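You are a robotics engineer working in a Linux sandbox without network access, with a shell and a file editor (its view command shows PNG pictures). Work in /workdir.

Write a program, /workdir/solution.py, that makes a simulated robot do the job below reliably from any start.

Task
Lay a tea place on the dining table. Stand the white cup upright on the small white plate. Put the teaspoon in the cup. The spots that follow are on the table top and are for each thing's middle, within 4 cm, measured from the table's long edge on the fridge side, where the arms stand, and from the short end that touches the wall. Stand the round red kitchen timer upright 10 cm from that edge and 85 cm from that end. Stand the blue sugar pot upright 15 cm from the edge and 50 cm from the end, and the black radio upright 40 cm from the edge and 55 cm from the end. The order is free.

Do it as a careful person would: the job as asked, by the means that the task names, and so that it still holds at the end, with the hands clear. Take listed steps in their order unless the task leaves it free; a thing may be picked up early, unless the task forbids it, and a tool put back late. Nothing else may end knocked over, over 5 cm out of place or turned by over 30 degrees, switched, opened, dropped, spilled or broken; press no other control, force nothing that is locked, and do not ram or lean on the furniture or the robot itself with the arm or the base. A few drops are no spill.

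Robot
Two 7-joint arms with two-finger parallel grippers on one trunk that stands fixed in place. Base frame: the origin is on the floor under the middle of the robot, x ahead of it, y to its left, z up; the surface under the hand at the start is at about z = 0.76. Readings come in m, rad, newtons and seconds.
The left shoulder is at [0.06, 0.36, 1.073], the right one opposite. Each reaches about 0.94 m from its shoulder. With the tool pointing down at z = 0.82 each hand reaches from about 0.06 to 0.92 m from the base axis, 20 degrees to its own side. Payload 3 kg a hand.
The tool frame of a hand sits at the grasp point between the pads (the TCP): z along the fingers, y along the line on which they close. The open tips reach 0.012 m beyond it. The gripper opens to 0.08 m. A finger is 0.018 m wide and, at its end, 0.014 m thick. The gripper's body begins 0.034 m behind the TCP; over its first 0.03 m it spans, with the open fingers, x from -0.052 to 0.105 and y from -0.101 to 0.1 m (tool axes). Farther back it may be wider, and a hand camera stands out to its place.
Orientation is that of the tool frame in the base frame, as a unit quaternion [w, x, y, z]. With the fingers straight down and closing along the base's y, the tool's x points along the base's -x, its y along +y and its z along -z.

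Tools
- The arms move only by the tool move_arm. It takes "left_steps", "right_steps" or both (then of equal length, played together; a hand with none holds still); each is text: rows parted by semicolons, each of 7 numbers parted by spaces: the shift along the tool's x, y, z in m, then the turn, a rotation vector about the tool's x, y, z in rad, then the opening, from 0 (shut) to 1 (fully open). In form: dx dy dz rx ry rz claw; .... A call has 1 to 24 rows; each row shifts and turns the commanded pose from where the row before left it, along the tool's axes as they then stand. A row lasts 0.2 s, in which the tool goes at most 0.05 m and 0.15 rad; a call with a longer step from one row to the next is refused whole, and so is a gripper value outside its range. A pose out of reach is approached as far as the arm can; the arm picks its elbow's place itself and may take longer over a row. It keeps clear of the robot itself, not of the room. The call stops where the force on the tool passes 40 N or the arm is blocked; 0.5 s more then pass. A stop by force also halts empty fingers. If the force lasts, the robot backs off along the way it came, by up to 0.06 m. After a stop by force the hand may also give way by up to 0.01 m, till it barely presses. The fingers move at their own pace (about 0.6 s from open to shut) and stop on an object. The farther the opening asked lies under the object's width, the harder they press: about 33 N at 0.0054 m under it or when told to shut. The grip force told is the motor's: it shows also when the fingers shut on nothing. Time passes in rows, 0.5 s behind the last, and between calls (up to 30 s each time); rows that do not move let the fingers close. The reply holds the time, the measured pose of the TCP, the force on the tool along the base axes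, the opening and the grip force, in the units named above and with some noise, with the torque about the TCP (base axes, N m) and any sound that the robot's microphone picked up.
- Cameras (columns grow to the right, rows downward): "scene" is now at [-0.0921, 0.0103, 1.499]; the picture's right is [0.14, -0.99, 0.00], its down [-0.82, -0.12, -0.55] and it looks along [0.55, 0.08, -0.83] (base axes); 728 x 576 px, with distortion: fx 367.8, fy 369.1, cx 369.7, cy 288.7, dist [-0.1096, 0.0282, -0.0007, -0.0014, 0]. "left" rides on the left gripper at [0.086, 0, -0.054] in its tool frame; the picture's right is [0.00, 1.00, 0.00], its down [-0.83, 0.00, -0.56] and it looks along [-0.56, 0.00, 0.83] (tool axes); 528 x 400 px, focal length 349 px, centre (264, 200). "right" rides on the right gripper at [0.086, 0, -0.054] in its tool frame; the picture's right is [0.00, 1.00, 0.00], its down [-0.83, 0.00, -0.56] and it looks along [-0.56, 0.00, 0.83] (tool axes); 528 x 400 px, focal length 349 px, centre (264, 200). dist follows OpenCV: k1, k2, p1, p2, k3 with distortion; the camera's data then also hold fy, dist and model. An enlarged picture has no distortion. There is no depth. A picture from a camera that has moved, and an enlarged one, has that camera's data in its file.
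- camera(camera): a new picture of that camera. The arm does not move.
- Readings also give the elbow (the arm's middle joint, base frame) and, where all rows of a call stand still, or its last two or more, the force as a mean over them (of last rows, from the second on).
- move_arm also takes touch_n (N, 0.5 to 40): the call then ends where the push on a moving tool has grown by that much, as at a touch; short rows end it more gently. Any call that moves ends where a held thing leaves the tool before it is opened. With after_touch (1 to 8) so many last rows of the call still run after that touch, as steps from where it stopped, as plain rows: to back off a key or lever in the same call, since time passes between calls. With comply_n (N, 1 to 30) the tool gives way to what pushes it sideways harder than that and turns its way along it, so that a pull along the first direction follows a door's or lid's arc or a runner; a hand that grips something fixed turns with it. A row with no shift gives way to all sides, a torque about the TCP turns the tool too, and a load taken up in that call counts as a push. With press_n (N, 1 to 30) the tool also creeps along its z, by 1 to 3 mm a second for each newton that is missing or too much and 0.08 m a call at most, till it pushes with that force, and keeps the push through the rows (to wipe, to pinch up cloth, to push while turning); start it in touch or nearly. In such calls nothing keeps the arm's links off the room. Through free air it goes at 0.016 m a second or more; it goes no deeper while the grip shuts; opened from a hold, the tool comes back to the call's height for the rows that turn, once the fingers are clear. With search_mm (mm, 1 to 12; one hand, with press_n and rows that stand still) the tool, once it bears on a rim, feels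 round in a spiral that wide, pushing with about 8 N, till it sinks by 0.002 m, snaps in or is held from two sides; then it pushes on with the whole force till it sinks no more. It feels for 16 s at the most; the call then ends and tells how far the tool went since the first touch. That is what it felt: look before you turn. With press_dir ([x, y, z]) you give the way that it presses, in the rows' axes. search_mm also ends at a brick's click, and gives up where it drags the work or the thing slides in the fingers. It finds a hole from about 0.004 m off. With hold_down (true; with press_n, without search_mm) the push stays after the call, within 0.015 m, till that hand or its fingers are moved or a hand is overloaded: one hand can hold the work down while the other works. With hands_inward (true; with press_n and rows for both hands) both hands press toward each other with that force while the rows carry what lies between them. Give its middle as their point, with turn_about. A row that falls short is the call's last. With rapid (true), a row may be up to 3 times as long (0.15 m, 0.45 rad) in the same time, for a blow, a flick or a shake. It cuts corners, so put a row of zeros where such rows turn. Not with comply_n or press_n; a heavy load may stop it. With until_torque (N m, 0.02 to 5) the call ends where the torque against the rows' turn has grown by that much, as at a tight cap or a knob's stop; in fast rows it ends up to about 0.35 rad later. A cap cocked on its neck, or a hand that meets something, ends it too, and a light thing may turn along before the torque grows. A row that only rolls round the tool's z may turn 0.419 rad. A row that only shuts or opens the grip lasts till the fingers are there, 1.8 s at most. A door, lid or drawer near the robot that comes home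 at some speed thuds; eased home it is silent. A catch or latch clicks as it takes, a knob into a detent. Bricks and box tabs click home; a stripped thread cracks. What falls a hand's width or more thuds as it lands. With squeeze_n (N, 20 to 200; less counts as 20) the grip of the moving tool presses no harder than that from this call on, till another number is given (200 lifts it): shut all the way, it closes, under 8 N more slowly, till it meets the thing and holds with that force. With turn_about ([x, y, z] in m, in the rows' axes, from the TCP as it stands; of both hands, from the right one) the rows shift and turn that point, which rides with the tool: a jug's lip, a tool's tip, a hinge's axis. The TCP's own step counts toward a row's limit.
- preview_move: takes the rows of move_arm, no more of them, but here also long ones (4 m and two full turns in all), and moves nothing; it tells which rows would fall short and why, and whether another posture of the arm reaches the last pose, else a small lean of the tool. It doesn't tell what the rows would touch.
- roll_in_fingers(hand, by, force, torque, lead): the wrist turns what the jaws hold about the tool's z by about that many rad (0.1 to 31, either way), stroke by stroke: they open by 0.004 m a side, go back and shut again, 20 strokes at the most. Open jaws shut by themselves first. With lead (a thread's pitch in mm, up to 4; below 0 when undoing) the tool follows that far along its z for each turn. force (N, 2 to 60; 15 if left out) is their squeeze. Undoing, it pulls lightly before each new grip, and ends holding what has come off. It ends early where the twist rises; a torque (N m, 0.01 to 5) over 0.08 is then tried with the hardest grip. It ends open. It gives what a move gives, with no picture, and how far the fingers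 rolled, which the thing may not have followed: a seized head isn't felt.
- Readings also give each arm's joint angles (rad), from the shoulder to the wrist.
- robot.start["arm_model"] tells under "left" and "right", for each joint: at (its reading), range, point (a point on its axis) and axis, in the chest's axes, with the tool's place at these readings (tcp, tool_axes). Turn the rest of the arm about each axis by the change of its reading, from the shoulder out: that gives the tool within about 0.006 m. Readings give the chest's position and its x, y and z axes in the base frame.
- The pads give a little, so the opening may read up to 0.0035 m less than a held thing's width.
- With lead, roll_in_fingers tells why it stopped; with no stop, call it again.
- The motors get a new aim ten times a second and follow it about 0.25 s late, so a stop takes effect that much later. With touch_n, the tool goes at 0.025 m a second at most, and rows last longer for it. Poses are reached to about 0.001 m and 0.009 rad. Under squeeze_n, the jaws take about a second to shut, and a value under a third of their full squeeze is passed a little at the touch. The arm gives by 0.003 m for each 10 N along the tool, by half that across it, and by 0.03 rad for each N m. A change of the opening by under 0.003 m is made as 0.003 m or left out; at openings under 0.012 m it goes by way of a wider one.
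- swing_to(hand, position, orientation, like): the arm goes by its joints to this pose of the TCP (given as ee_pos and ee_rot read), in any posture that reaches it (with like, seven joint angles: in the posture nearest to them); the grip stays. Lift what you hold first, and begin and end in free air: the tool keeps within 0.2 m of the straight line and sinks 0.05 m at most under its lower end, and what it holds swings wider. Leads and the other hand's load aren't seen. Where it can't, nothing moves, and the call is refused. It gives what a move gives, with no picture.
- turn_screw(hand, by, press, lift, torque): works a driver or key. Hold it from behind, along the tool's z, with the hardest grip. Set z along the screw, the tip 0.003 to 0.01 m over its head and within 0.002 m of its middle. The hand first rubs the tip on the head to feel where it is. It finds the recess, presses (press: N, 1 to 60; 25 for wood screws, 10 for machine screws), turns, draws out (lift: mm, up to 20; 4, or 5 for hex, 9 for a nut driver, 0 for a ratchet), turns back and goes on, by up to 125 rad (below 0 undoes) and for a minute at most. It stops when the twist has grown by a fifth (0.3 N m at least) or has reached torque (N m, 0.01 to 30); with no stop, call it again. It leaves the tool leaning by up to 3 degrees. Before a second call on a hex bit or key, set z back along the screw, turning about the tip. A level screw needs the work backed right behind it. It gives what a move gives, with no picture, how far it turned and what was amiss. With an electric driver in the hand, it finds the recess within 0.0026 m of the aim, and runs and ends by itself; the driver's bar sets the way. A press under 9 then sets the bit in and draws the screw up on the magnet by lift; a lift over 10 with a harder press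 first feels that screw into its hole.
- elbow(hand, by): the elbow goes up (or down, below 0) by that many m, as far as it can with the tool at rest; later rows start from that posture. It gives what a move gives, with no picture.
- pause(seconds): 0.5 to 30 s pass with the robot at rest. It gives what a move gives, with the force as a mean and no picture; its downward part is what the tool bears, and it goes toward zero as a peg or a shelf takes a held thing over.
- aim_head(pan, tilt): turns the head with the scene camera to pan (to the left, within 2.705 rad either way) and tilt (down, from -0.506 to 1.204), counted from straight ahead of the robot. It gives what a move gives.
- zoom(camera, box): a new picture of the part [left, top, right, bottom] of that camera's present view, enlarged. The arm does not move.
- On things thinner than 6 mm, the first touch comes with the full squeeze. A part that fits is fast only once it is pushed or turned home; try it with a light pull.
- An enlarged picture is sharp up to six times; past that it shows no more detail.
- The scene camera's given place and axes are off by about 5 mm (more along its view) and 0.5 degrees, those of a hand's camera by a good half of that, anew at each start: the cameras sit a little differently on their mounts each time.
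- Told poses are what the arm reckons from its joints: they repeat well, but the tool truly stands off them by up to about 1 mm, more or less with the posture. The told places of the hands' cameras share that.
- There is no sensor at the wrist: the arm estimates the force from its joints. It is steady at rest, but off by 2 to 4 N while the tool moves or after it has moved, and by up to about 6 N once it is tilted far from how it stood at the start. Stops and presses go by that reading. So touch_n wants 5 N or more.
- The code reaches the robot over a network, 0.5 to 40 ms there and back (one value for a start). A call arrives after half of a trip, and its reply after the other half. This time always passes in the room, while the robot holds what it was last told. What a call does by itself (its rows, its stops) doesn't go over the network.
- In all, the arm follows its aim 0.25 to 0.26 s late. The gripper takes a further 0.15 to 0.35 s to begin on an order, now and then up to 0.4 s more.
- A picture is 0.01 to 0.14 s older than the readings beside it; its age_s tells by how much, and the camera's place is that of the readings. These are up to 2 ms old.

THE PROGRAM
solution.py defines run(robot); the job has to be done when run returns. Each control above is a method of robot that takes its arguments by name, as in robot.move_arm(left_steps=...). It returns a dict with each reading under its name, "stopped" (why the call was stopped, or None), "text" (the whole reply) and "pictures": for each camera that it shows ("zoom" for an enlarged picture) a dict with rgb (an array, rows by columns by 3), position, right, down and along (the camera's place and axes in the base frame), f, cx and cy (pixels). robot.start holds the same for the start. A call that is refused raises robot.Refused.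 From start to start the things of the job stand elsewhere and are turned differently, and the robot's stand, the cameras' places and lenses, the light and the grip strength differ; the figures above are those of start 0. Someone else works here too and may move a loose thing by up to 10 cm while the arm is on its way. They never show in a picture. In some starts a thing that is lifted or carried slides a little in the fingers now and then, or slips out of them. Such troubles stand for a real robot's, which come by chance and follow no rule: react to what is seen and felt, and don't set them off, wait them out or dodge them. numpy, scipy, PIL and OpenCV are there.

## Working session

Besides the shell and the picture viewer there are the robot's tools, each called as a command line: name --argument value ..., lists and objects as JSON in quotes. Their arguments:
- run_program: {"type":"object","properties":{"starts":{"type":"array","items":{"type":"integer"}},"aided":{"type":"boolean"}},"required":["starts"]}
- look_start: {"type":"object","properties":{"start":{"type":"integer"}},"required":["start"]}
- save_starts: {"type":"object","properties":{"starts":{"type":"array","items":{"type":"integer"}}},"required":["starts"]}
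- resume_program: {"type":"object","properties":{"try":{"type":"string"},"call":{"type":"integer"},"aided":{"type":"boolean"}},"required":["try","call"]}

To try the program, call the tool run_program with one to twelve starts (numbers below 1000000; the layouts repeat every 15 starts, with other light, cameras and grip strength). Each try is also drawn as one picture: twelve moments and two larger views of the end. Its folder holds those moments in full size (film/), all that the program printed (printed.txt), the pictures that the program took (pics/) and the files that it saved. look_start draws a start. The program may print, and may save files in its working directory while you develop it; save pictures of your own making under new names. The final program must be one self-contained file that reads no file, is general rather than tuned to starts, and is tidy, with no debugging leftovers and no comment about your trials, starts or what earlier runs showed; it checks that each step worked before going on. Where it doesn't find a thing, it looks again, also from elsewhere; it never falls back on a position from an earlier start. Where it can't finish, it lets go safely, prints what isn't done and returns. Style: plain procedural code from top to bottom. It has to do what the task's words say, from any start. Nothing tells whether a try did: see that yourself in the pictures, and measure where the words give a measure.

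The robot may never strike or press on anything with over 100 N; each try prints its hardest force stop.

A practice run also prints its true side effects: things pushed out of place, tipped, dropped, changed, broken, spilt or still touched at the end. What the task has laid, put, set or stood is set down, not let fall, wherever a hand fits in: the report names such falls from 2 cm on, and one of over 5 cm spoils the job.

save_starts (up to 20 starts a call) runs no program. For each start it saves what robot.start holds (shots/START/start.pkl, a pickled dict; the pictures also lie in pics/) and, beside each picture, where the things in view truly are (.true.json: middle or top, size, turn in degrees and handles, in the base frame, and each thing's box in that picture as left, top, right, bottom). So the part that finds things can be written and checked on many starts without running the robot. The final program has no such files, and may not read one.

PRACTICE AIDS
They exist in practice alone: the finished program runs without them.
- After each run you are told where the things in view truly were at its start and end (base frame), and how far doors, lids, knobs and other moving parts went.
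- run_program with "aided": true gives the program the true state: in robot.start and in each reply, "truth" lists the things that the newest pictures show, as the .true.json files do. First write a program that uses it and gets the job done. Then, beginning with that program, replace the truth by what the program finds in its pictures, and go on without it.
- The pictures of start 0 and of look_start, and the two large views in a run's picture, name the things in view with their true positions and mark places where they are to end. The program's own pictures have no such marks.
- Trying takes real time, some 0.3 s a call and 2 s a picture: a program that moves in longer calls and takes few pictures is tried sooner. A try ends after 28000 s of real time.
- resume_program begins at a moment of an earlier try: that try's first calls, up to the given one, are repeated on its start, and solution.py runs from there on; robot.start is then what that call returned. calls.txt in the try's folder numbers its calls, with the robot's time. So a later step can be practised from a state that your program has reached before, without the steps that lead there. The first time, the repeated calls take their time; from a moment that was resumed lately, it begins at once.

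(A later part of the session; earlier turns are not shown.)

View /workdir/pics/a.png

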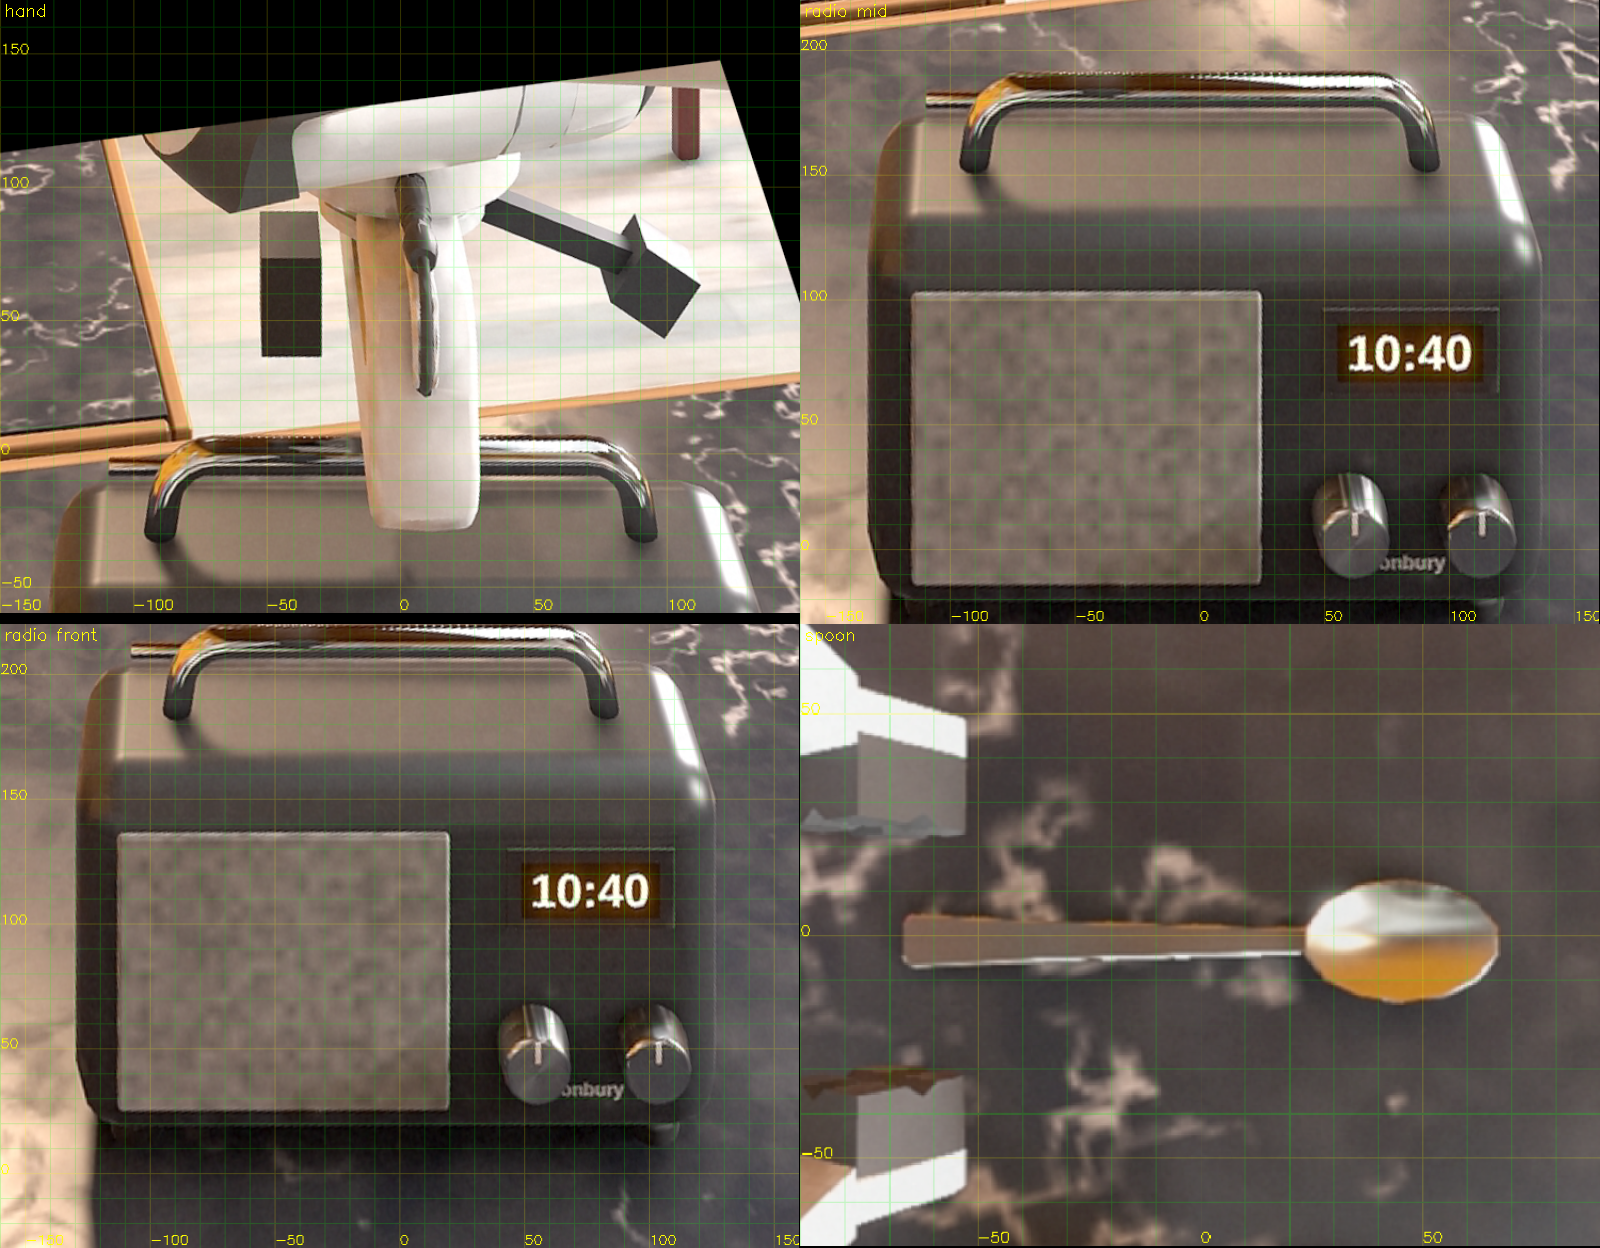

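```bash
cd /workdir; df -h . | tail -1; mkdir -p src; cat > src/a_head.py <<'E'
"""Lay a tea place: cup on the plate, spoon in the cup, timer, pot and radio on their spots.

Lengths are in metres, angles in radians, places in the robot's base frame.
A thing's place is (x, y, z of its foot, yaw). A tool pose is (x, y, z, yaw, roll, pitch):
with all angles zero the fingers point down and the hand camera is on the robot's side.
"""
import itertools

import cv2
import numpy as np
from scipy.optimize import least_squares
from scipy.spatial.transform import Rotation

TABLE_Z = 0.76
TABLE_SIZE = (0.75, 1.8)
UP = np.array([0.0, 0.0, 1.0])
SIDE = {"left": 1, "right": -1}
PARK = {"left": (0.42, 0.38, 1.26, 0, 0, 0), "right": (0.40, -0.50, 1.26, 0, 0, 0)}

# The jobs in order of preference, and the spots as (from the long edge, from the wall end).
JOBS = ("cup", "spoon", "timer", "pot", "radio")
SPOTS = {"timer": (0.10, 0.85), "pot": (0.15, 0.50), "radio": (0.40, 0.55)}

# Each thing as upright rounded blocks: (shift along x, half length, half width, rounding, height).
BLOCKS = {
    "cup": [(0, 0, 0, 0.032, 0.070), (0.048, 0.016, 0, 0.007, 0.066)],
    "plate": [(0, 0, 0, 0.075, 0.024)],
    "spoon": [(-0.020, 0.045, 0, 0.006, 0.005), (0.048, 0.008, 0, 0.0145, 0.007)],
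    "timer": [(0, 0, 0, 0.031, 0.062)],
    "pot": [(0, 0, 0, 0.068, 0.085)],
    "radio": [(0, 0.115, 0.028, 0.015, 0.160), (0, 0.093, 0, 0.006, 0.192), (0, 0.105, 0.050, 0.010, 0.070)],
    "file": [(0, 0.110, 0.040, 0, 0.310)],
    "stirrer": [(0.028, 0.028, 0, 0.028, 0.130)],
    "wall": [(0, 1.5, 0.05, 0, 1.5)],
}
PLATE_FLOOR = 0.005
CUP_FLOOR = 0.007
SPOON_TIP = 0.0705

# Finger gap on the way to a thing, and the range that the gap reads once it is held.
OPEN_GAP = {"cup": 0.08, "timer": 0.08, "pot": 0.04, "radio": 0.04, "spoon": 0.03}
HELD_GAP = {"cup": (0.056, 0.068), "timer": (0.054, 0.066), "pot": (0.0008, 0.012),
            "radio": (0.005, 0.018), "spoon": (0.002, 0.015)}


# ---------------------------------------------------------------- geometry

def wrap(angle):
    return (angle + np.pi) % (2 * np.pi) - np.pi


def unit(vectors):
    return vectors / np.maximum(np.linalg.norm(vectors, axis=-1, keepdims=True), 1e-9)


def heading(angle):
    return np.stack([np.cos(angle), np.sin(angle), 0 * angle], -1)


def turned(points, angle):
    """Points turned about the vertical."""
    points = np.asarray(points, float)
    return (points[..., :1] * heading(angle) + points[..., 1:2] * heading(angle + np.pi / 2)
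            + points[..., 2:3] * UP)


def tool_axes(poses):
    return Rotation.from_euler("ZXY", np.asarray(poses)[..., 3:] + (0, 0, np.pi)).as_matrix()


def shifted(poses, shift):
    poses = np.array(poses, float)
    poses[..., :3] += shift
    return poses


def backed_off(poses, distance):
    """Tool poses drawn back along the fingers."""
    return shifted(poses, -distance * tool_axes(poses)[..., 2])


def with_tool(poses, points):
    """Points given in the tool frame, for each of the poses."""
    return poses[..., None, :3] + points @ np.swapaxes(tool_axes(poses), -1, -2)


def between(start, end, step, turn):
    """Poses from start (left out) to end, at most step and turn apart."""
    change = end - start
    count = max(np.linalg.norm(change[:3]) / step, np.abs(change[3:]).sum() / turn, 1)
    return np.linspace(start, end, int(np.ceil(count)) + 1)[1:]


def distance_to(things, points):
    """Distance of each point from the nearest of the things."""
    nearest = np.full(points.shape[:-1], 1.0)
    for name, (x, y, z, yaw) in things.items():
        dx, dy = points[..., 0] - x, points[..., 1] - y
        along = dx * np.cos(yaw) + dy * np.sin(yaw)
        across = np.abs(dy * np.cos(yaw) - dx * np.sin(yaw))
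        for shift, length, width, rounding, height in BLOCKS[name]:
            a, b = np.abs(along - shift) - length, across - width
            side = np.hypot(np.maximum(a, 0), np.maximum(b, 0)) + np.minimum(np.maximum(a, b), 0) - rounding
            above = points[..., 2] - z - height
            nearest = np.minimum(nearest, np.where((side > 0) & (above > 0), np.hypot(side, above),
                                                   np.maximum(side, above)))
    return nearest


def footprint(name):
    """Points that cover a thing's underside, in its own frame."""
    points = []
    for shift, length, width, rounding, _ in BLOCKS[name]:
        xs = np.linspace(-length, length, int(length / 0.012) + 1 + (length > 0))
        core = [(shift + x, y, 0) for x in xs for y in {-width, width}]
        points += core
        for x, y, _ in core:
            count = 20 if not length else 8 if abs(x - shift) == length else 2
            points += list((x, y, 0) + rounding * heading(np.pi / 2 + np.arange(count) * 2 * np.pi / count))
    return np.array(points, float)


def without(things, *names):
    return {name: place for name, place in things.items() if name not in names}


def on_table(table, from_edge, from_end):
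    """The point of the table top at these distances from its near edge and its wall end."""
    return table[:3] + turned(np.stack([from_edge, -np.asarray(from_end), 0 * np.asarray(from_end)], -1), table[3])


def table_measures(table, points):
    """The distances of points from the table's near edge and its wall end."""
    return turned(points[..., :3] - table[:3], -table[3])[..., :2] * (1, -1)


# ---------------------------------------------------------------- the robot's own shape

def hand_balls(gap):
    """The hand as balls (x, y, z, radius) in the tool frame; the first four are the fingers."""
    balls = [(0, side * (gap / 2 + out), z, radius) for side in (-1, 1)
             for out, z, radius in ((0.007, 0.002, 0.011), (0.013, -0.020, 0.014))]
    for y in np.linspace(-0.094, 0.094, 11):
        balls += [(x, y, -0.040, 0.007) for x in (-0.016, 0.016)] + [(0, 0.8 * y, -0.080, 0.030)]
    balls += [(-0.044, y, z, 0.010) for y in (-0.015, 0.015) for z in (-0.046, -0.075)]
    balls += [(0.090, 0, -0.062, 0.022), (0.055, 0, -0.085, 0.012), (0, 0, -0.125, 0.050),
              (0.050, 0.030, -0.140, 0.035), (0.050, -0.030, -0.140, 0.035), (0, 0, -0.200, 0.058)]
    return np.array(balls)


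def arm_shape(hand, poses):
    """For tool poses, with the elbow up: balls along the arm, and how awkward each pose is."""
    axes = tool_axes(poses)
    fingers = axes[..., 2]
    shoulder = np.array([0.06, 0.36 * SIDE[hand], 1.073])
    flange = poses[..., :3] - 0.207 * fingers
    azimuth = np.arctan2(flange[..., 1] - shoulder[1], flange[..., 0] - shoulder[0])
    sideways = heading(azimuth + np.pi / 2)
    outward = unit(np.cross(fingers, sideways))
    wrist = flange - 0.088 * outward
    span = np.linalg.norm(wrist - shoulder, axis=-1, keepdims=True)
    line = (wrist - shoulder) / span
    part = np.minimum((span ** 2 + 0.327 ** 2 - 0.393 ** 2) / (2 * span), 0.327)
    elbow = shoulder + part * line + np.sqrt(0.327 ** 2 - part ** 2) * unit(np.cross(line, sideways))
    centres = [wrist + share * (elbow - wrist) for share in (0, 0.15, 0.3, 0.5, 0.75, 1)]
    centres += [wrist + share * (elbow - wrist) - 0.075 * SIDE[hand] * sideways for share in (0, 0.2)]

    bend = np.arcsin(np.clip((unit(wrist - elbow) * outward).sum(-1), -1, 1)) - 0.2
    lean = np.abs((fingers * sideways).sum(-1)) / (np.abs(bend) + 0.25)
    twist = SIDE[hand] * (poses[..., 3] - azimuth)
    span = span[..., 0]
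    possible = (span > 0.235) & (span < 0.708) & (bend > -0.42) & (twist > -3.5) & (twist < 1.93)
    strain = (lean + 2 * np.maximum(-bend, 0) + 12 * np.maximum(span - 0.67, 0)
              + 0.08 * np.abs(twist) + 1.5 * np.maximum(np.abs(twist + 0.79) - 2.3, 0))
    return np.stack(centres, -2), np.where(possible, strain, np.inf)


def in_twist_range(hand, poses):
    """The same poses with the whole turns of yaw that the last joint can make."""
    poses = np.array(poses, float)
    middle = np.arctan2(poses[..., 1] - 0.36 * SIDE[hand], poses[..., 0] - 0.06) - 0.79 * SIDE[hand]
    poses[..., 3] = middle + wrap(poses[..., 3] - middle)
    return poses


def clearance(hand, poses, gap, things, load=None):
    """For each tool pose: the least room around hand, arm and load, and the arm's strain."""
    balls = hand_balls(gap)
    centres = with_tool(poses, balls[:, :3])
    arm, strain = arm_shape(hand, poses)
    room = np.minimum((distance_to(things, centres) - balls[:, 3]).min(-1),
                      (distance_to(things, arm) - 0.065).min(-1))
    room = np.minimum(room, 2 * (centres[..., 4:, 2] - balls[4:, 3] - TABLE_Z).min(-1))
    if load is not None:
        room = np.minimum(room, distance_to(things, with_tool(poses, load)).min(-1))
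    return room, strain

E
cat > src/b_plan.py <<'E'

# ---------------------------------------------------------------- planning

def grips(name):
    """Ways to hold a thing: tool poses in its own frame, and the cost of each."""
    options = []
    circle = np.arange(24) * np.pi / 12
    if name == "cup":
        options = [((0, 0, 0.048 + 0.03 * abs(pitch), yaw, 0, pitch), 1.5 * abs(pitch) + abs(np.sin(yaw)) * 0.3)
                   for yaw in circle if abs(np.cos(yaw)) > 0.6 for pitch in (0, -0.3, 0.3)]
    elif name == "timer":
        options = [((0, 0, 0.032 + 0.028 * abs(pitch), yaw, 0, pitch), 3 * abs(pitch))
                   for yaw in circle for pitch in (0, -0.25, 0.25, -0.5)]
    elif name == "pot":
        options = [((*(0.065 * heading(yaw + side * np.pi / 2))[:2], 0.064 + 0.03 * abs(pitch), yaw, 0, pitch),
                    2 * abs(pitch)) for yaw in circle for side in (-1, 1) for pitch in (0, -0.25, 0.25)]
    elif name == "radio":
        options = [((0, 0, 0.186, yaw, roll, pitch), 1.2 * abs(roll) + 2 * abs(pitch)) for yaw in (0, np.pi)
                   for roll in np.arange(-6, 7) * 0.15 for pitch in np.arange(-3, 4) * 0.15]
    elif name == "spoon":
        for yaw, pitch in [(np.pi, 0.6), (np.pi, 0.5), (np.pi, 0.35), (np.pi, 0.2), (0, -0.2), (0, 0)]:
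            height = 0.012 * np.cos(pitch) + 0.009 * abs(np.sin(pitch))
            options += [((x, 0, height, yaw, 0, pitch), 0.6 - abs(pitch) + 10 * abs(x + 0.04))
                        for x in (-0.03, -0.04, -0.055)]
    poses, costs = np.array([pose for pose, _ in options]), np.array([cost for _, cost in options])
    balls = hand_balls(OPEN_GAP[name])[4:]
    room = (distance_to({name: (0, 0, 0, 0)}, with_tool(poses, balls[:, :3])) - balls[:, 3]).min(-1)
    return poses[room > 0.002], costs[room > 0.002]


def holding(place, grip):
    """The tool pose that holds a thing at this place with this grip."""
    pose = np.broadcast_to(grip, np.broadcast_shapes(place.shape[:-1], grip.shape[:-1]) + (6,)).copy()
    pose[..., :3] = place[..., :3] + turned(grip[..., :3], place[..., 3])
    pose[..., 3] += place[..., 3]
    return pose


def in_hand(grip, points):
    """Points of a thing's own frame in the frame of the tool that holds it."""
    return (points - grip[:3]) @ tool_axes(grip)


def spoon_in_cup(cup, grip, tip, direction, lean, tipped=0.0):
    """Tool poses that stand the spoon's tip on the cup's floor, the handle leaning toward direction."""
    direction, lean = np.broadcast_arrays(direction, lean)
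    poses = np.zeros(direction.shape + (6,))
    poses[..., 3] = direction + grip[3] + np.pi
    poses[..., 5] = grip[5] + np.cos(grip[3]) * (np.pi / 2 - lean - tipped)
    target = cup[:3] + CUP_FLOOR * UP - (0.022 * np.tan(lean))[..., None] * heading(direction)
    return shifted(poses, target - tool_axes(poses) @ tip)


def endings(name, grip, things, targets):
    """Ways to put a thing down: tool poses, the places they leave it at, and their costs."""
    if targets is None:
        direction, lean = (a.ravel() for a in np.meshgrid(np.arange(24) * np.pi / 12, (0.25, 0.42)))
        poses = spoon_in_cup(things["cup"], grip, in_hand(grip, np.array([SPOON_TIP, 0, 0.004])), direction, lean)
        places = np.column_stack([np.tile(things["cup"][:3], (len(lean), 1)), direction])
        return poses, places, 0.42 - lean
    yaws = things[name][3] + np.arange(-12, 12) * np.pi / 12
    places = np.array([(*target[:3], yaw) for target in targets for yaw in yaws])
    return holding(places, grip), places, np.repeat([target[3] for target in targets], len(yaws))


def crowding(room):
    return np.where(room > 0.006, 1500 * np.maximum(0.04 - room, 0) ** 2, np.inf)


def plans(world, things, name, targets):
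    """Ways to bring a thing to one of the targets (None: into the cup), the best first."""
    others = without(things, name)
    at_goal = without(others, "plate") if targets is not None and targets[0][2] > TABLE_Z else others
    gap = OPEN_GAP[name]
    all_grips, grip_costs = grips(name)
    found = []
    for hand in SIDE:
        picks = in_twist_range(hand, holding(things[name], all_grips))
        room, strain = clearance(hand, picks, gap, others)
        room_above, strain_above = clearance(hand, backed_off(picks, 0.08), gap, others)
        costs = grip_costs + crowding(np.minimum(room, room_above)) + np.maximum(strain, strain_above)
        for index in np.argsort(costs)[:12]:
            if not np.isfinite(costs[index]):
                break
            grip, pick = all_grips[index], picks[index]
            puts, places, put_costs = endings(name, grip, things, targets)
            puts = in_twist_range(hand, puts)
            strain = np.maximum(arm_shape(hand, puts)[1], arm_shape(hand, shifted(puts, 0.06 * UP))[1])
            keep = np.isfinite(strain)
            if not keep.any():
                continue
            puts, places, put_costs = puts[keep], places[keep], (put_costs + strain)[keep]
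            load = None if targets is None else in_hand(grip, footprint(name))
            room = np.minimum(clearance(hand, puts, gap, at_goal, load)[0],
                              clearance(hand, backed_off(puts, 0.05), gap, others)[0])
            total = costs[index] + put_costs + crowding(room) + 0.15 * np.abs(puts[:, 3] - pick[3])
            for best in np.argsort(total)[:3]:
                if np.isfinite(total[best]):
                    found.append({"name": name, "hand": hand, "grip": grip, "pick": pick, "put": puts[best],
                                  "place": places[best], "in cup": targets is None, "cost": total[best]})
    return sorted(found, key=lambda plan: plan["cost"])


def route(world, hand, start, end, gap, things, load=None, least_rise=0.0):
    """Waypoints from start to end: up, across (round what is in the way) and down, as low as is clear."""
    middle = (start + end) / 2
    ways = []
    for rise in (0, 0.02, 0.045, 0.075, 0.11, 0.15, 0.2, 0.27, 0.35):
        first, last = shifted(start, (least_rise + rise) * UP), shifted(end, (least_rise + rise) * UP)
        floor = min(first[2], last[2])
        first[2], last[2] = max(start[2] + least_rise, floor), max(end[2] + least_rise, floor)
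        ways.append((8 * rise, [first, last]))
        for dx, dy in itertools.product(np.arange(-4, 5) * 0.06, repeat=2):
            via = shifted(middle, (dx, dy, 0))
            via[2] = (first[2] + last[2]) / 2
            extra = np.linalg.norm(via[:3] - first[:3]) + np.linalg.norm(via[:3] - last[:3]) \
                - np.linalg.norm(last[:3] - first[:3])
            if extra < 0.3:
                ways.append((8 * rise + extra + 0.2 * np.hypot(dx, dy) + 0.02, [first, via, last]))
    for _, way in sorted(ways, key=lambda option: option[0]):
        poses = np.vstack([way[0]] + [between(a, b, 0.025, 0.15) for a, b in zip(way, way[1:])])
        if not np.isfinite(arm_shape(hand, poses[1:])[1]).all():
            continue
        if load is not None:
            points = with_tool(poses, load)
            measures = table_measures(world["table"], points.mean(-2))
            if points[..., 2].min() < TABLE_Z + 0.012 or measures[:, 0].min() < min(0.07, *measures[[0, -1], 0]):
                continue
        room = clearance(hand, poses, gap, things, load)[0]
        travel = np.linalg.norm(poses[:, None, :3] - poses[[0, -1], :3], axis=-1)
        wanted = np.minimum(0.018, (np.minimum(room[[0, -1]], 0.018) - 0.002 + 0.15 * travel).min(-1))
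        if (room >= wanted).all():
            return way + [end]
    return None


def goal_targets(world, things, name):
    """Where a thing is to end, as (x, y, z, cost); None for the spoon, which goes into the cup."""
    if name == "spoon":
        return None
    if name == "cup":
        return [(*things["plate"][:2], TABLE_Z + PLATE_FLOOR, 0)]
    spot = on_table(world["table"], *SPOTS[name])
    return [(*spot, 0)] + [(*(spot + 0.02 * heading(k * np.pi / 3)), 1.0) for k in range(6)]


def is_done(world, things, name):
    if name == "spoon":
        return "stirrer" in things
    targets = goal_targets(world, things, name) if name in things and "plate" in things else None
    return bool(targets) and np.linalg.norm(things[name][:2] - targets[0][:2]) < (0.012 if name == "cup" else 0.03)


def free_targets(world, things, name):
    """Spots to set a thing aside at, the nearest roomy ones first."""
    grid = np.meshgrid(np.arange(0.12, 0.56, 0.06), np.arange(0.25, 1.25, 0.06))
    spots = on_table(world["table"], grid[0].ravel(), grid[1].ravel())
    taken = without(things, name)
    room = distance_to(taken, spots) - {"radio": 0.06, "timer": 0.03}.get(name, 0.07)
    costs = np.linalg.norm(spots - things[name][:3], axis=1) + 4 * np.maximum(0.08 - room, 0)
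    chosen = []
    for index in np.argsort(costs):
        if room[index] > 0.015 and all(np.linalg.norm(spots[index] - other[:3]) > 0.08 for other in chosen):
            chosen.append((*spots[index], 0))
    return chosen[:30]


def after(things, plan):
    return {**without(things, plan["name"]), "stirrer" if plan["in cup"] else plan["name"]: plan["place"]}


def next_plans(world, things):
    """Yields the moves worth making now: a job, or a move that clears the way for one."""
    for name in JOBS:
        if name not in things or is_done(world, things, name):
            continue
        if name in ("cup", "spoon") and not ("plate" in things and (name == "cup" or is_done(world, things, "cup"))):
            continue
        targets = goal_targets(world, things, name)
        direct = plans(world, things, name, targets)
        yield from direct[:6]
        fixed = {name} | ({"cup"} if name == "spoon" or "stirrer" in things else set())
        movable = [other for other in JOBS if other in things and other not in fixed]
        groups = [group for size in (0, 1, 2) for group in itertools.combinations(movable, size)]
        blockers = next((group for group in groups if plans(world, without(things, *group), name, targets)), None)
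        for mover in blockers or (name,):
            rest = [other for other in blockers or () if other != mover]
            choices = [[target] for target in free_targets(world, things, mover)]
            if mover in SPOTS and mover != name and not is_done(world, things, mover):
                choices.insert(0, goal_targets(world, things, mover))
            for choice in choices:
                for plan in plans(world, things, mover, choice)[:2]:
                    if plans(world, without(after(things, plan), *rest), name, targets):
                        yield plan

E
cat > dev/tplan.py <<'E'
import sys,time,json
exec(open('src/a_head.py').read()+open('src/b_plan.py').read())
np.set_printoptions(precision=3,suppress=True,linewidth=200)
NM={'tea cup':'cup','dessert plate':'plate','teaspoon':'spoon','kitchen timer':'timer','sugar pot':'pot','radio':'radio','recipe file':'file'}
def load(s):
    th={}
    for c in ['scene','left','right']:
        for t in json.load(open(f'shots/{s}/pics/000_{c}.true.json'))['things']:
            if t['name'] in NM:
                n=NM[t['name']];y=np.radians(t['yaw']);p=np.array([*t['centre'][:2],0.76,y])
                if n=='cup': p[:3]-=0.0195*heading(y)
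                if n=='file': p[3]-=np.pi/2
                th[n]=p
    table=np.array([th['file'][0]-0.17,th['file'][1]+0.19,0.76,0])
    th['wall']=np.array([*on_table(table,0.4,-0.05),0])
    return {'table':table},th
if __name__=='__main__':
  for s in map(int,sys.argv[1:]):
    world,th=load(s);print('==',s)
    for k in range(10):
        t=time.time();ok=None
        for p in next_plans(world,th):
            n=p['name'];h=p['hand']
            r0=route(world,h,np.array(PARK[h],float),backed_off(p['pick'],0.08),OPEN_GAP[n],th)
            ld=in_hand(p['grip'],footprint(n))
            if p['in cup']: r1=route(world,h,shifted(p['pick'],0.025*UP),shifted(p['put'],0.085*UP),0.01,without(th,n),ld)
            else: r1=route(world,h,p['pick'],p['put'],OPEN_GAP[n],without(th,n),ld,0.025)
            if r0 is None or r1 is None: print('   no route',n,r0 is None,r1 is None);continue
            ok=p;break
        if not ok: break
        print(' ',n,h,'cost %.2f'%p['cost'],p['pick'],p['put'],len(r0),len(r1),'rise %.3f'%(r1[0][2]-p['pick'][2]),'%.1fs'%(time.time()-t))
        th=after(th,p)
    print('  left:',[n for n in JOBS if not is_done(world,th,n)])
E
python3 dev/tplan.py $(seq 0 14)
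```

```text
/dev/vda        252G  1.5G   80G   2% /
== 0
  cup right cost 0.08 [ 0.468 -0.379  0.808 -0.332  0.     0.   ] [ 0.638 -0.139  0.813 -0.332  0.     0.   ] 3 3 rise 0.045 0.1s
  spoon left cost 0.86 [ 0.56   0.134  0.775 -1.571  0.     0.6  ] [ 0.66  -0.161  0.891 -0.785  0.    -0.551] 3 4 rise 0.100 0.4s
  timer left cost 1.33 [ 0.661  0.421  0.799 -0.297  0.     0.25 ] [ 0.43  -0.14   0.799 -0.82   0.     0.25 ] 4 3 rise 0.025 0.2s
  pot right cost 0.01 [0.483 0.213 0.824 0.96  0.    0.   ] [0.533 0.173 0.824 0.96  0.    0.   ] 3 3 rise 0.025 0.2s
  radio right cost 1.29 [ 0.84  -0.289  0.946 -1.03   0.45   0.   ] [ 0.73   0.16   0.946 -0.768  0.45   0.   ] 3 4 rise 0.025 0.1s
  left: []
== 1
  cup right cost 0.13 [ 0.445 -0.367  0.808  1.169  0.     0.   ] [ 0.426 -0.052  0.813  1.169  0.     0.   ] 3 3 rise 0.045 0.1s
  timer left cost 0.61 [ 0.65   0.23   0.792 -2.094  0.     0.   ] [ 0.43  -0.19   0.792 -2.094  0.     0.   ] 3 4 rise 0.025 0.5s
  spoon left cost 1.71 [ 0.662  0.331  0.772 -0.262  0.     0.   ] [ 0.402 -0.028  0.89  -0.785  0.     1.151] 4 4 rise 0.070 0.4s
  pot right cost 0.01 [0.504 0.196 0.824 0.89  0.    0.   ] [0.531 0.119 0.824 0.89  0.    0.   ] 3 3 rise 0.025 0.3s
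  radio right cost 0.98 [ 0.733 -0.207  0.946  1.396 -0.3    0.   ] [ 0.73   0.11   0.946  2.182 -0.3    0.   ] 3 3 rise 0.025 0.3s
  left: []
== 2
  cup right cost 0.15 [ 0.429 -0.303  0.808  1.396  0.     0.   ] [0.49  0.02  0.813 1.396 0.    0.   ] 3 3 rise 0.045 0.2s
  spoon left cost 3.05 [ 0.519  0.373  0.774 -2.967  0.     0.35 ] [ 0.468  0.033  0.877 -3.665  0.    -0.801] 3 4 rise 0.100 0.5s
  timer left cost 0.18 [ 0.822  0.343  0.792 -0.122  0.     0.   ] [ 0.38  -0.14   0.792 -0.122  0.     0.   ] 3 4 rise 0.100 0.7s
  pot right cost 0.01 [0.303 0.321 0.824 1.222 0.    0.   ] [0.369 0.232 0.824 1.222 0.    0.   ] 3 3 rise 0.025 0.3s
  radio right cost 1.09 [ 0.843 -0.087  0.946 -0.122  0.15  -0.3  ] [ 0.68   0.16   0.946  0.14   0.15  -0.3  ] 3 3 rise 0.025 0.1s
  left: []
== 3
  cup left cost 0.02 [ 0.454 -0.274  0.808 -0.838  0.     0.   ] [ 0.374 -0.05   0.813 -0.838  0.     0.   ] 3 3 rise 0.045 0.1s
  spoon left cost 1.52 [ 0.517  0.04   0.774 -1.134  0.    -0.2  ] [ 0.358 -0.022  0.89  -1.047  0.     0.951] 3 4 rise 0.100 0.4s
  timer left cost 0.85 [ 0.528  0.283  0.792 -2.601  0.     0.   ] [ 0.38  -0.19   0.792 -1.03   0.     0.   ] 4 4 rise 0.070 0.6s
  pot right cost 0.02 [0.431 0.267 0.824 1.082 0.    0.   ] [0.487 0.129 0.824 1.082 0.    0.   ] 3 3 rise 0.025 0.3s
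  radio right cost 0.83 [ 0.865 -0.209  0.946  0.052  0.    -0.3  ] [ 0.68   0.11   0.946  0.576  0.    -0.3  ] 3 3 rise 0.025 0.2s
  left: []
== 4
  cup left cost 0.13 [ 0.465 -0.254  0.808 -1.78   0.     0.   ] [ 0.39  -0.047  0.813 -1.78   0.     0.   ] 3 3 rise 0.045 0.1s
  spoon left cost 0.84 [ 0.619  0.223  0.775 -0.489  0.     0.6  ] [ 0.412 -0.069  0.891 -0.785  0.    -0.551] 3 4 rise 0.100 0.6s
  timer right cost 0.40 [0.439 0.178 0.792 1.117 0.    0.   ] [ 0.38  -0.19   0.792  0.855  0.     0.   ] 3 4 rise 0.100 0.6s
  pot left cost 0.04 [ 0.381  0.278  0.824 -0.576  0.     0.   ] [ 0.395  0.105  0.824 -0.576  0.     0.   ] 4 3 rise 0.025 0.3s
  radio right cost 1.35 [ 0.875 -0.099  0.946  0.838 -0.15  -0.3  ] [ 0.68   0.11   0.946  1.1   -0.15  -0.3  ] 3 3 rise 0.025 0.2s
  left: []
== 5
  cup right cost 0.11 [ 0.636 -0.277  0.808 -0.209  0.     0.   ] [ 0.419  0.018  0.813 -0.209  0.     0.   ] 3 3 rise 0.045 0.1s
  spoon left cost 0.76 [ 0.545  0.189  0.775 -0.314  0.     0.6  ] [ 0.441 -0.004  0.891 -0.785  0.    -0.551] 3 4 rise 0.100 0.5s
  timer left cost 0.46 [0.65  0.353 0.792 0.75  0.    0.   ] [ 0.43  -0.14   0.792  0.75   0.     0.   ] 3 4 rise 0.100 0.7s
  pot right cost 0.09 [0.461 0.269 0.824 0.384 0.    0.   ] [0.504 0.15  0.824 0.384 0.    0.   ] 3 3 rise 0.025 0.3s
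  radio right cost 1.32 [ 0.815 -0.329  0.946  1.309 -0.45   0.   ] [ 0.73   0.16   0.946  2.094 -0.45   0.   ] 3 3 rise 0.025 0.1s
  left: []
== 6
  cup right cost 0.18 [ 0.604 -0.363  0.808 -0.785  0.     0.   ] [ 0.489  0.003  0.813 -0.785  0.     0.   ] 3 3 rise 0.045 0.2s
  timer left cost 0.26 [ 0.731  0.401  0.792 -1.047  0.     0.   ] [ 0.43  -0.14   0.792 -1.047  0.     0.   ] 4 4 rise 0.045 0.4s
  spoon left cost 4.03 [ 0.66   0.417  0.772 -2.059  0.     0.   ] [ 0.469  0.023  0.876 -0.785  0.     1.151] 4 4 rise 0.070 0.4s
  pot right cost 0.01 [0.378 0.256 0.824 0.977 0.    0.   ] [0.426 0.246 0.824 0.977 0.    0.   ] 3 3 rise 0.025 0.3s
  radio right cost 1.06 [ 0.774 -0.136  0.946  1.937 -0.45   0.   ] [ 0.73   0.16   0.946  2.199 -0.45   0.   ] 3 3 rise 0.025 0.2s
  left: []
== 7
  cup right cost 0.25 [ 0.471 -0.343  0.808 -1.082  0.     0.   ] [ 0.556  0.016  0.813 -0.82   0.     0.   ] 3 3 rise 0.045 0.2s
  spoon left cost 2.32 [ 0.602  0.295  0.774 -2.443  0.     0.2  ] [ 0.54   0.     0.868 -2.356  0.    -0.951] 3 4 rise 0.100 0.4s
  timer left cost 0.88 [0.771 0.426 0.792 0.087 0.    0.   ] [ 0.43  -0.14   0.792  0.087  0.     0.   ] 4 4 rise 0.100 0.6s
  pot right cost 0.01 [0.379 0.3   0.824 1.012 0.    0.   ] [0.425 0.244 0.824 1.012 0.    0.   ] 3 3 rise 0.025 0.3s
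  radio right cost 1.05 [ 0.803 -0.088  0.946  1.885 -0.45   0.   ] [ 0.73   0.16   0.946  2.147 -0.45   0.   ] 3 3 rise 0.025 0.2s
  left: []
== 8
  cup right cost 0.10 [ 0.495 -0.323  0.808  0.925  0.     0.   ] [ 0.637 -0.016  0.813  0.925  0.     0.   ] 3 4 rise 0.045 0.2s
  spoon left cost 1.01 [ 0.61   0.184  0.775 -1.571  0.     0.6  ] [ 0.664 -0.032  0.891 -0.524  0.    -0.551] 3 4 rise 0.100 0.4s
  timer left cost 0.07 [0.71  0.365 0.792 0.    0.    0.   ] [ 0.48  -0.09   0.792  0.     0.     0.   ] 3 4 rise 0.045 0.3s
  pot left cost 0.02 [ 0.461  0.22   0.824 -0.436  0.     0.   ] [ 0.503  0.201  0.824 -0.436  0.     0.   ] 3 3 rise 0.025 0.3s
  radio left cost 4.02 [ 0.768 -0.229  0.946 -2.967  0.9    0.45 ] [ 0.78   0.21   0.946 -0.873  0.9    0.45 ] 3 4 rise 0.025 0.1s
  left: []
== 9
  cup left cost 0.11 [ 0.493 -0.141  0.808 -0.157  0.     0.   ] [ 0.56   0.03   0.808 -0.419  0.     0.   ] 3 3 rise 0.025 0.8s
  cup left cost 1.63 [ 0.56   0.03   0.817 -0.419  0.     0.3  ] [ 0.797 -0.049  0.822 -3.56   0.     0.3  ] 3 3 rise 0.045 0.1s
  spoon left cost 0.45 [ 0.61   0.198  0.775 -0.262  0.     0.6  ] [ 0.81  -0.056  0.896 -0.524  0.    -0.721] 3 4 rise 0.100 0.4s
  timer left cost 0.11 [ 0.69   0.362  0.792 -1.1    0.     0.   ] [ 0.48  -0.09   0.792 -1.1    0.     0.   ] 3 3 rise 0.025 0.2s
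  pot left cost 0.02 [ 0.499  0.346  0.824 -0.175  0.     0.   ] [ 0.519  0.196  0.824 -0.175  0.     0.   ] 3 3 rise 0.025 0.2s
  radio right cost 0.02 [ 0.759 -0.294  0.946  0.279  0.     0.   ] [ 0.62  -0.27   0.946  0.279  0.     0.   ] 3 3 rise 0.025 1.2s
  radio left cost 1.23 [ 0.62  -0.27   0.946  0.279 -0.3   -0.15 ] [ 0.78   0.21   0.946  0.803 -0.3   -0.15 ] 3 4 rise 0.100 0.8s
  left: []
== 10
  cup left cost 0.02 [ 0.445 -0.164  0.808 -0.681  0.     0.   ] [ 0.457  0.     0.813 -0.681  0.     0.   ] 3 3 rise 0.045 0.1s
  spoon left cost 1.85 [ 0.693  0.399  0.774 -2.67   0.    -0.2  ] [ 0.434  0.023  0.89  -0.785  0.     0.951] 4 4 rise 0.070 0.4s
  timer right cost 0.37 [0.488 0.154 0.792 1.85  0.    0.   ] [ 0.43  -0.14   0.792  1.85   0.     0.   ] 4 4 rise 0.100 0.6s
  pot left cost 0.10 [ 0.385  0.295  0.824 -0.977  0.     0.   ] [ 0.426  0.174  0.824 -0.977  0.     0.   ] 3 3 rise 0.025 0.3s
  radio right cost 1.99 [ 0.681 -0.285  0.946  1.728 -0.3    0.   ] [ 0.72   0.143  0.946  2.251 -0.3    0.   ] 3 3 rise 0.025 0.1s
  left: []
== 11
  cup right cost 0.14 [ 0.523 -0.288  0.808 -0.506  0.     0.   ] [ 0.544 -0.04   0.813 -0.506  0.     0.   ] 3 3 rise 0.045 0.2s
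  spoon right cost 2.01 [0.404 0.115 0.774 1.379 0.    0.2  ] [ 0.525 -0.051  0.868  3.665  0.    -0.951] 3 4 rise 0.100 0.4s
  timer left cost 2.64 [ 0.58   0.359  0.799  1.134  0.    -0.25 ] [ 0.43  -0.19   0.799  0.349  0.    -0.25 ] 4 4 rise 0.135 0.7s
  pot right cost 0.01 [0.372 0.307 0.824 1.134 0.    0.   ] [0.421 0.187 0.824 1.134 0.    0.   ] 3 3 rise 0.025 0.3s
  radio right cost 1.32 [ 0.892 -0.248  0.946 -0.035  0.15  -0.3  ] [ 0.73   0.11   0.946  0.227  0.15  -0.3  ] 3 3 rise 0.025 0.2s
  left: []
== 12
  cup left cost 0.19 [ 0.35  -0.23   0.808 -2.112  0.     0.   ] [ 0.408  0.013  0.813 -2.112  0.     0.   ] 3 3 rise 0.045 0.2s
  spoon right cost 1.49 [ 0.51   0.134  0.774  1.571  0.    -0.2  ] [ 0.385 -0.01   0.89   0.785  0.     0.951] 3 4 rise 0.100 0.4s
  timer left cost 0.85 [ 0.559  0.342  0.792 -1.431  0.     0.   ] [ 0.38  -0.14   0.792 -4.049  0.     0.   ] 3 4 rise 0.025 0.3s
  pot right cost 0.01 [0.318 0.26  0.824 1.152 0.    0.   ] [0.371 0.236 0.824 1.152 0.    0.   ] 3 3 rise 0.025 0.3s
  radio right cost 0.77 [ 0.787 -0.169  0.946  1.676 -0.3    0.   ] [ 0.68   0.16   0.946  2.199 -0.3    0.   ] 3 3 rise 0.025 0.2s
  left: []
== 13
  cup right cost 0.06 [ 0.405 -0.388  0.808 -0.192  0.     0.   ] [ 0.598 -0.078  0.813 -0.192  0.     0.   ] 3 3 rise 0.045 0.2s
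  spoon left cost 1.21 [0.653 0.111 0.775 0.017 0.    0.5  ] [ 0.616 -0.096  0.877 -0.785  0.    -0.651] 3 4 rise 0.100 0.4s
  timer left cost 0.98 [ 0.576  0.285  0.792 -2.566  0.     0.   ] [ 0.43  -0.19   0.792 -2.566  0.     0.   ] 4 4 rise 0.070 0.4s
  pot right cost 0.02 [0.481 0.247 0.824 0.768 0.    0.   ] [0.525 0.113 0.824 0.768 0.    0.   ] 3 3 rise 0.025 0.2s
  radio right cost 1.09 [ 0.84  -0.274  0.946  0.925 -0.3    0.   ] [ 0.73   0.11   0.946  1.972 -0.3    0.   ] 3 3 rise 0.025 0.1s
  left: []
== 14
  cup left cost 0.56 [ 0.76   0.033  0.808 -1.833  0.     0.   ] [ 0.537  0.046  0.813 -1.833  0.     0.   ] 3 3 rise 0.045 0.1s
  spoon left cost 1.22 [ 0.457  0.268  0.775 -1.396  0.     0.6  ] [ 0.564  0.03   0.891 -0.524  0.    -0.551] 3 4 rise 0.100 0.4s
  timer left cost 0.15 [0.786 0.374 0.792 0.559 0.    0.   ] [ 0.48  -0.09   0.792  0.559  0.     0.   ] 3 4 rise 0.135 0.8s
  pot left cost 0.04 [ 0.584  0.367  0.824 -0.401  0.     0.   ] [ 0.505  0.2    0.824 -0.401  0.     0.   ] 3 3 rise 0.025 0.2s
  radio left cost 2.82 [ 0.812 -0.116  0.946 -3.264  0.45   0.45 ] [ 0.78   0.21   0.946 -2.74   0.45   0.45 ] 3 3 rise 0.025 0.1s
  left: []
```

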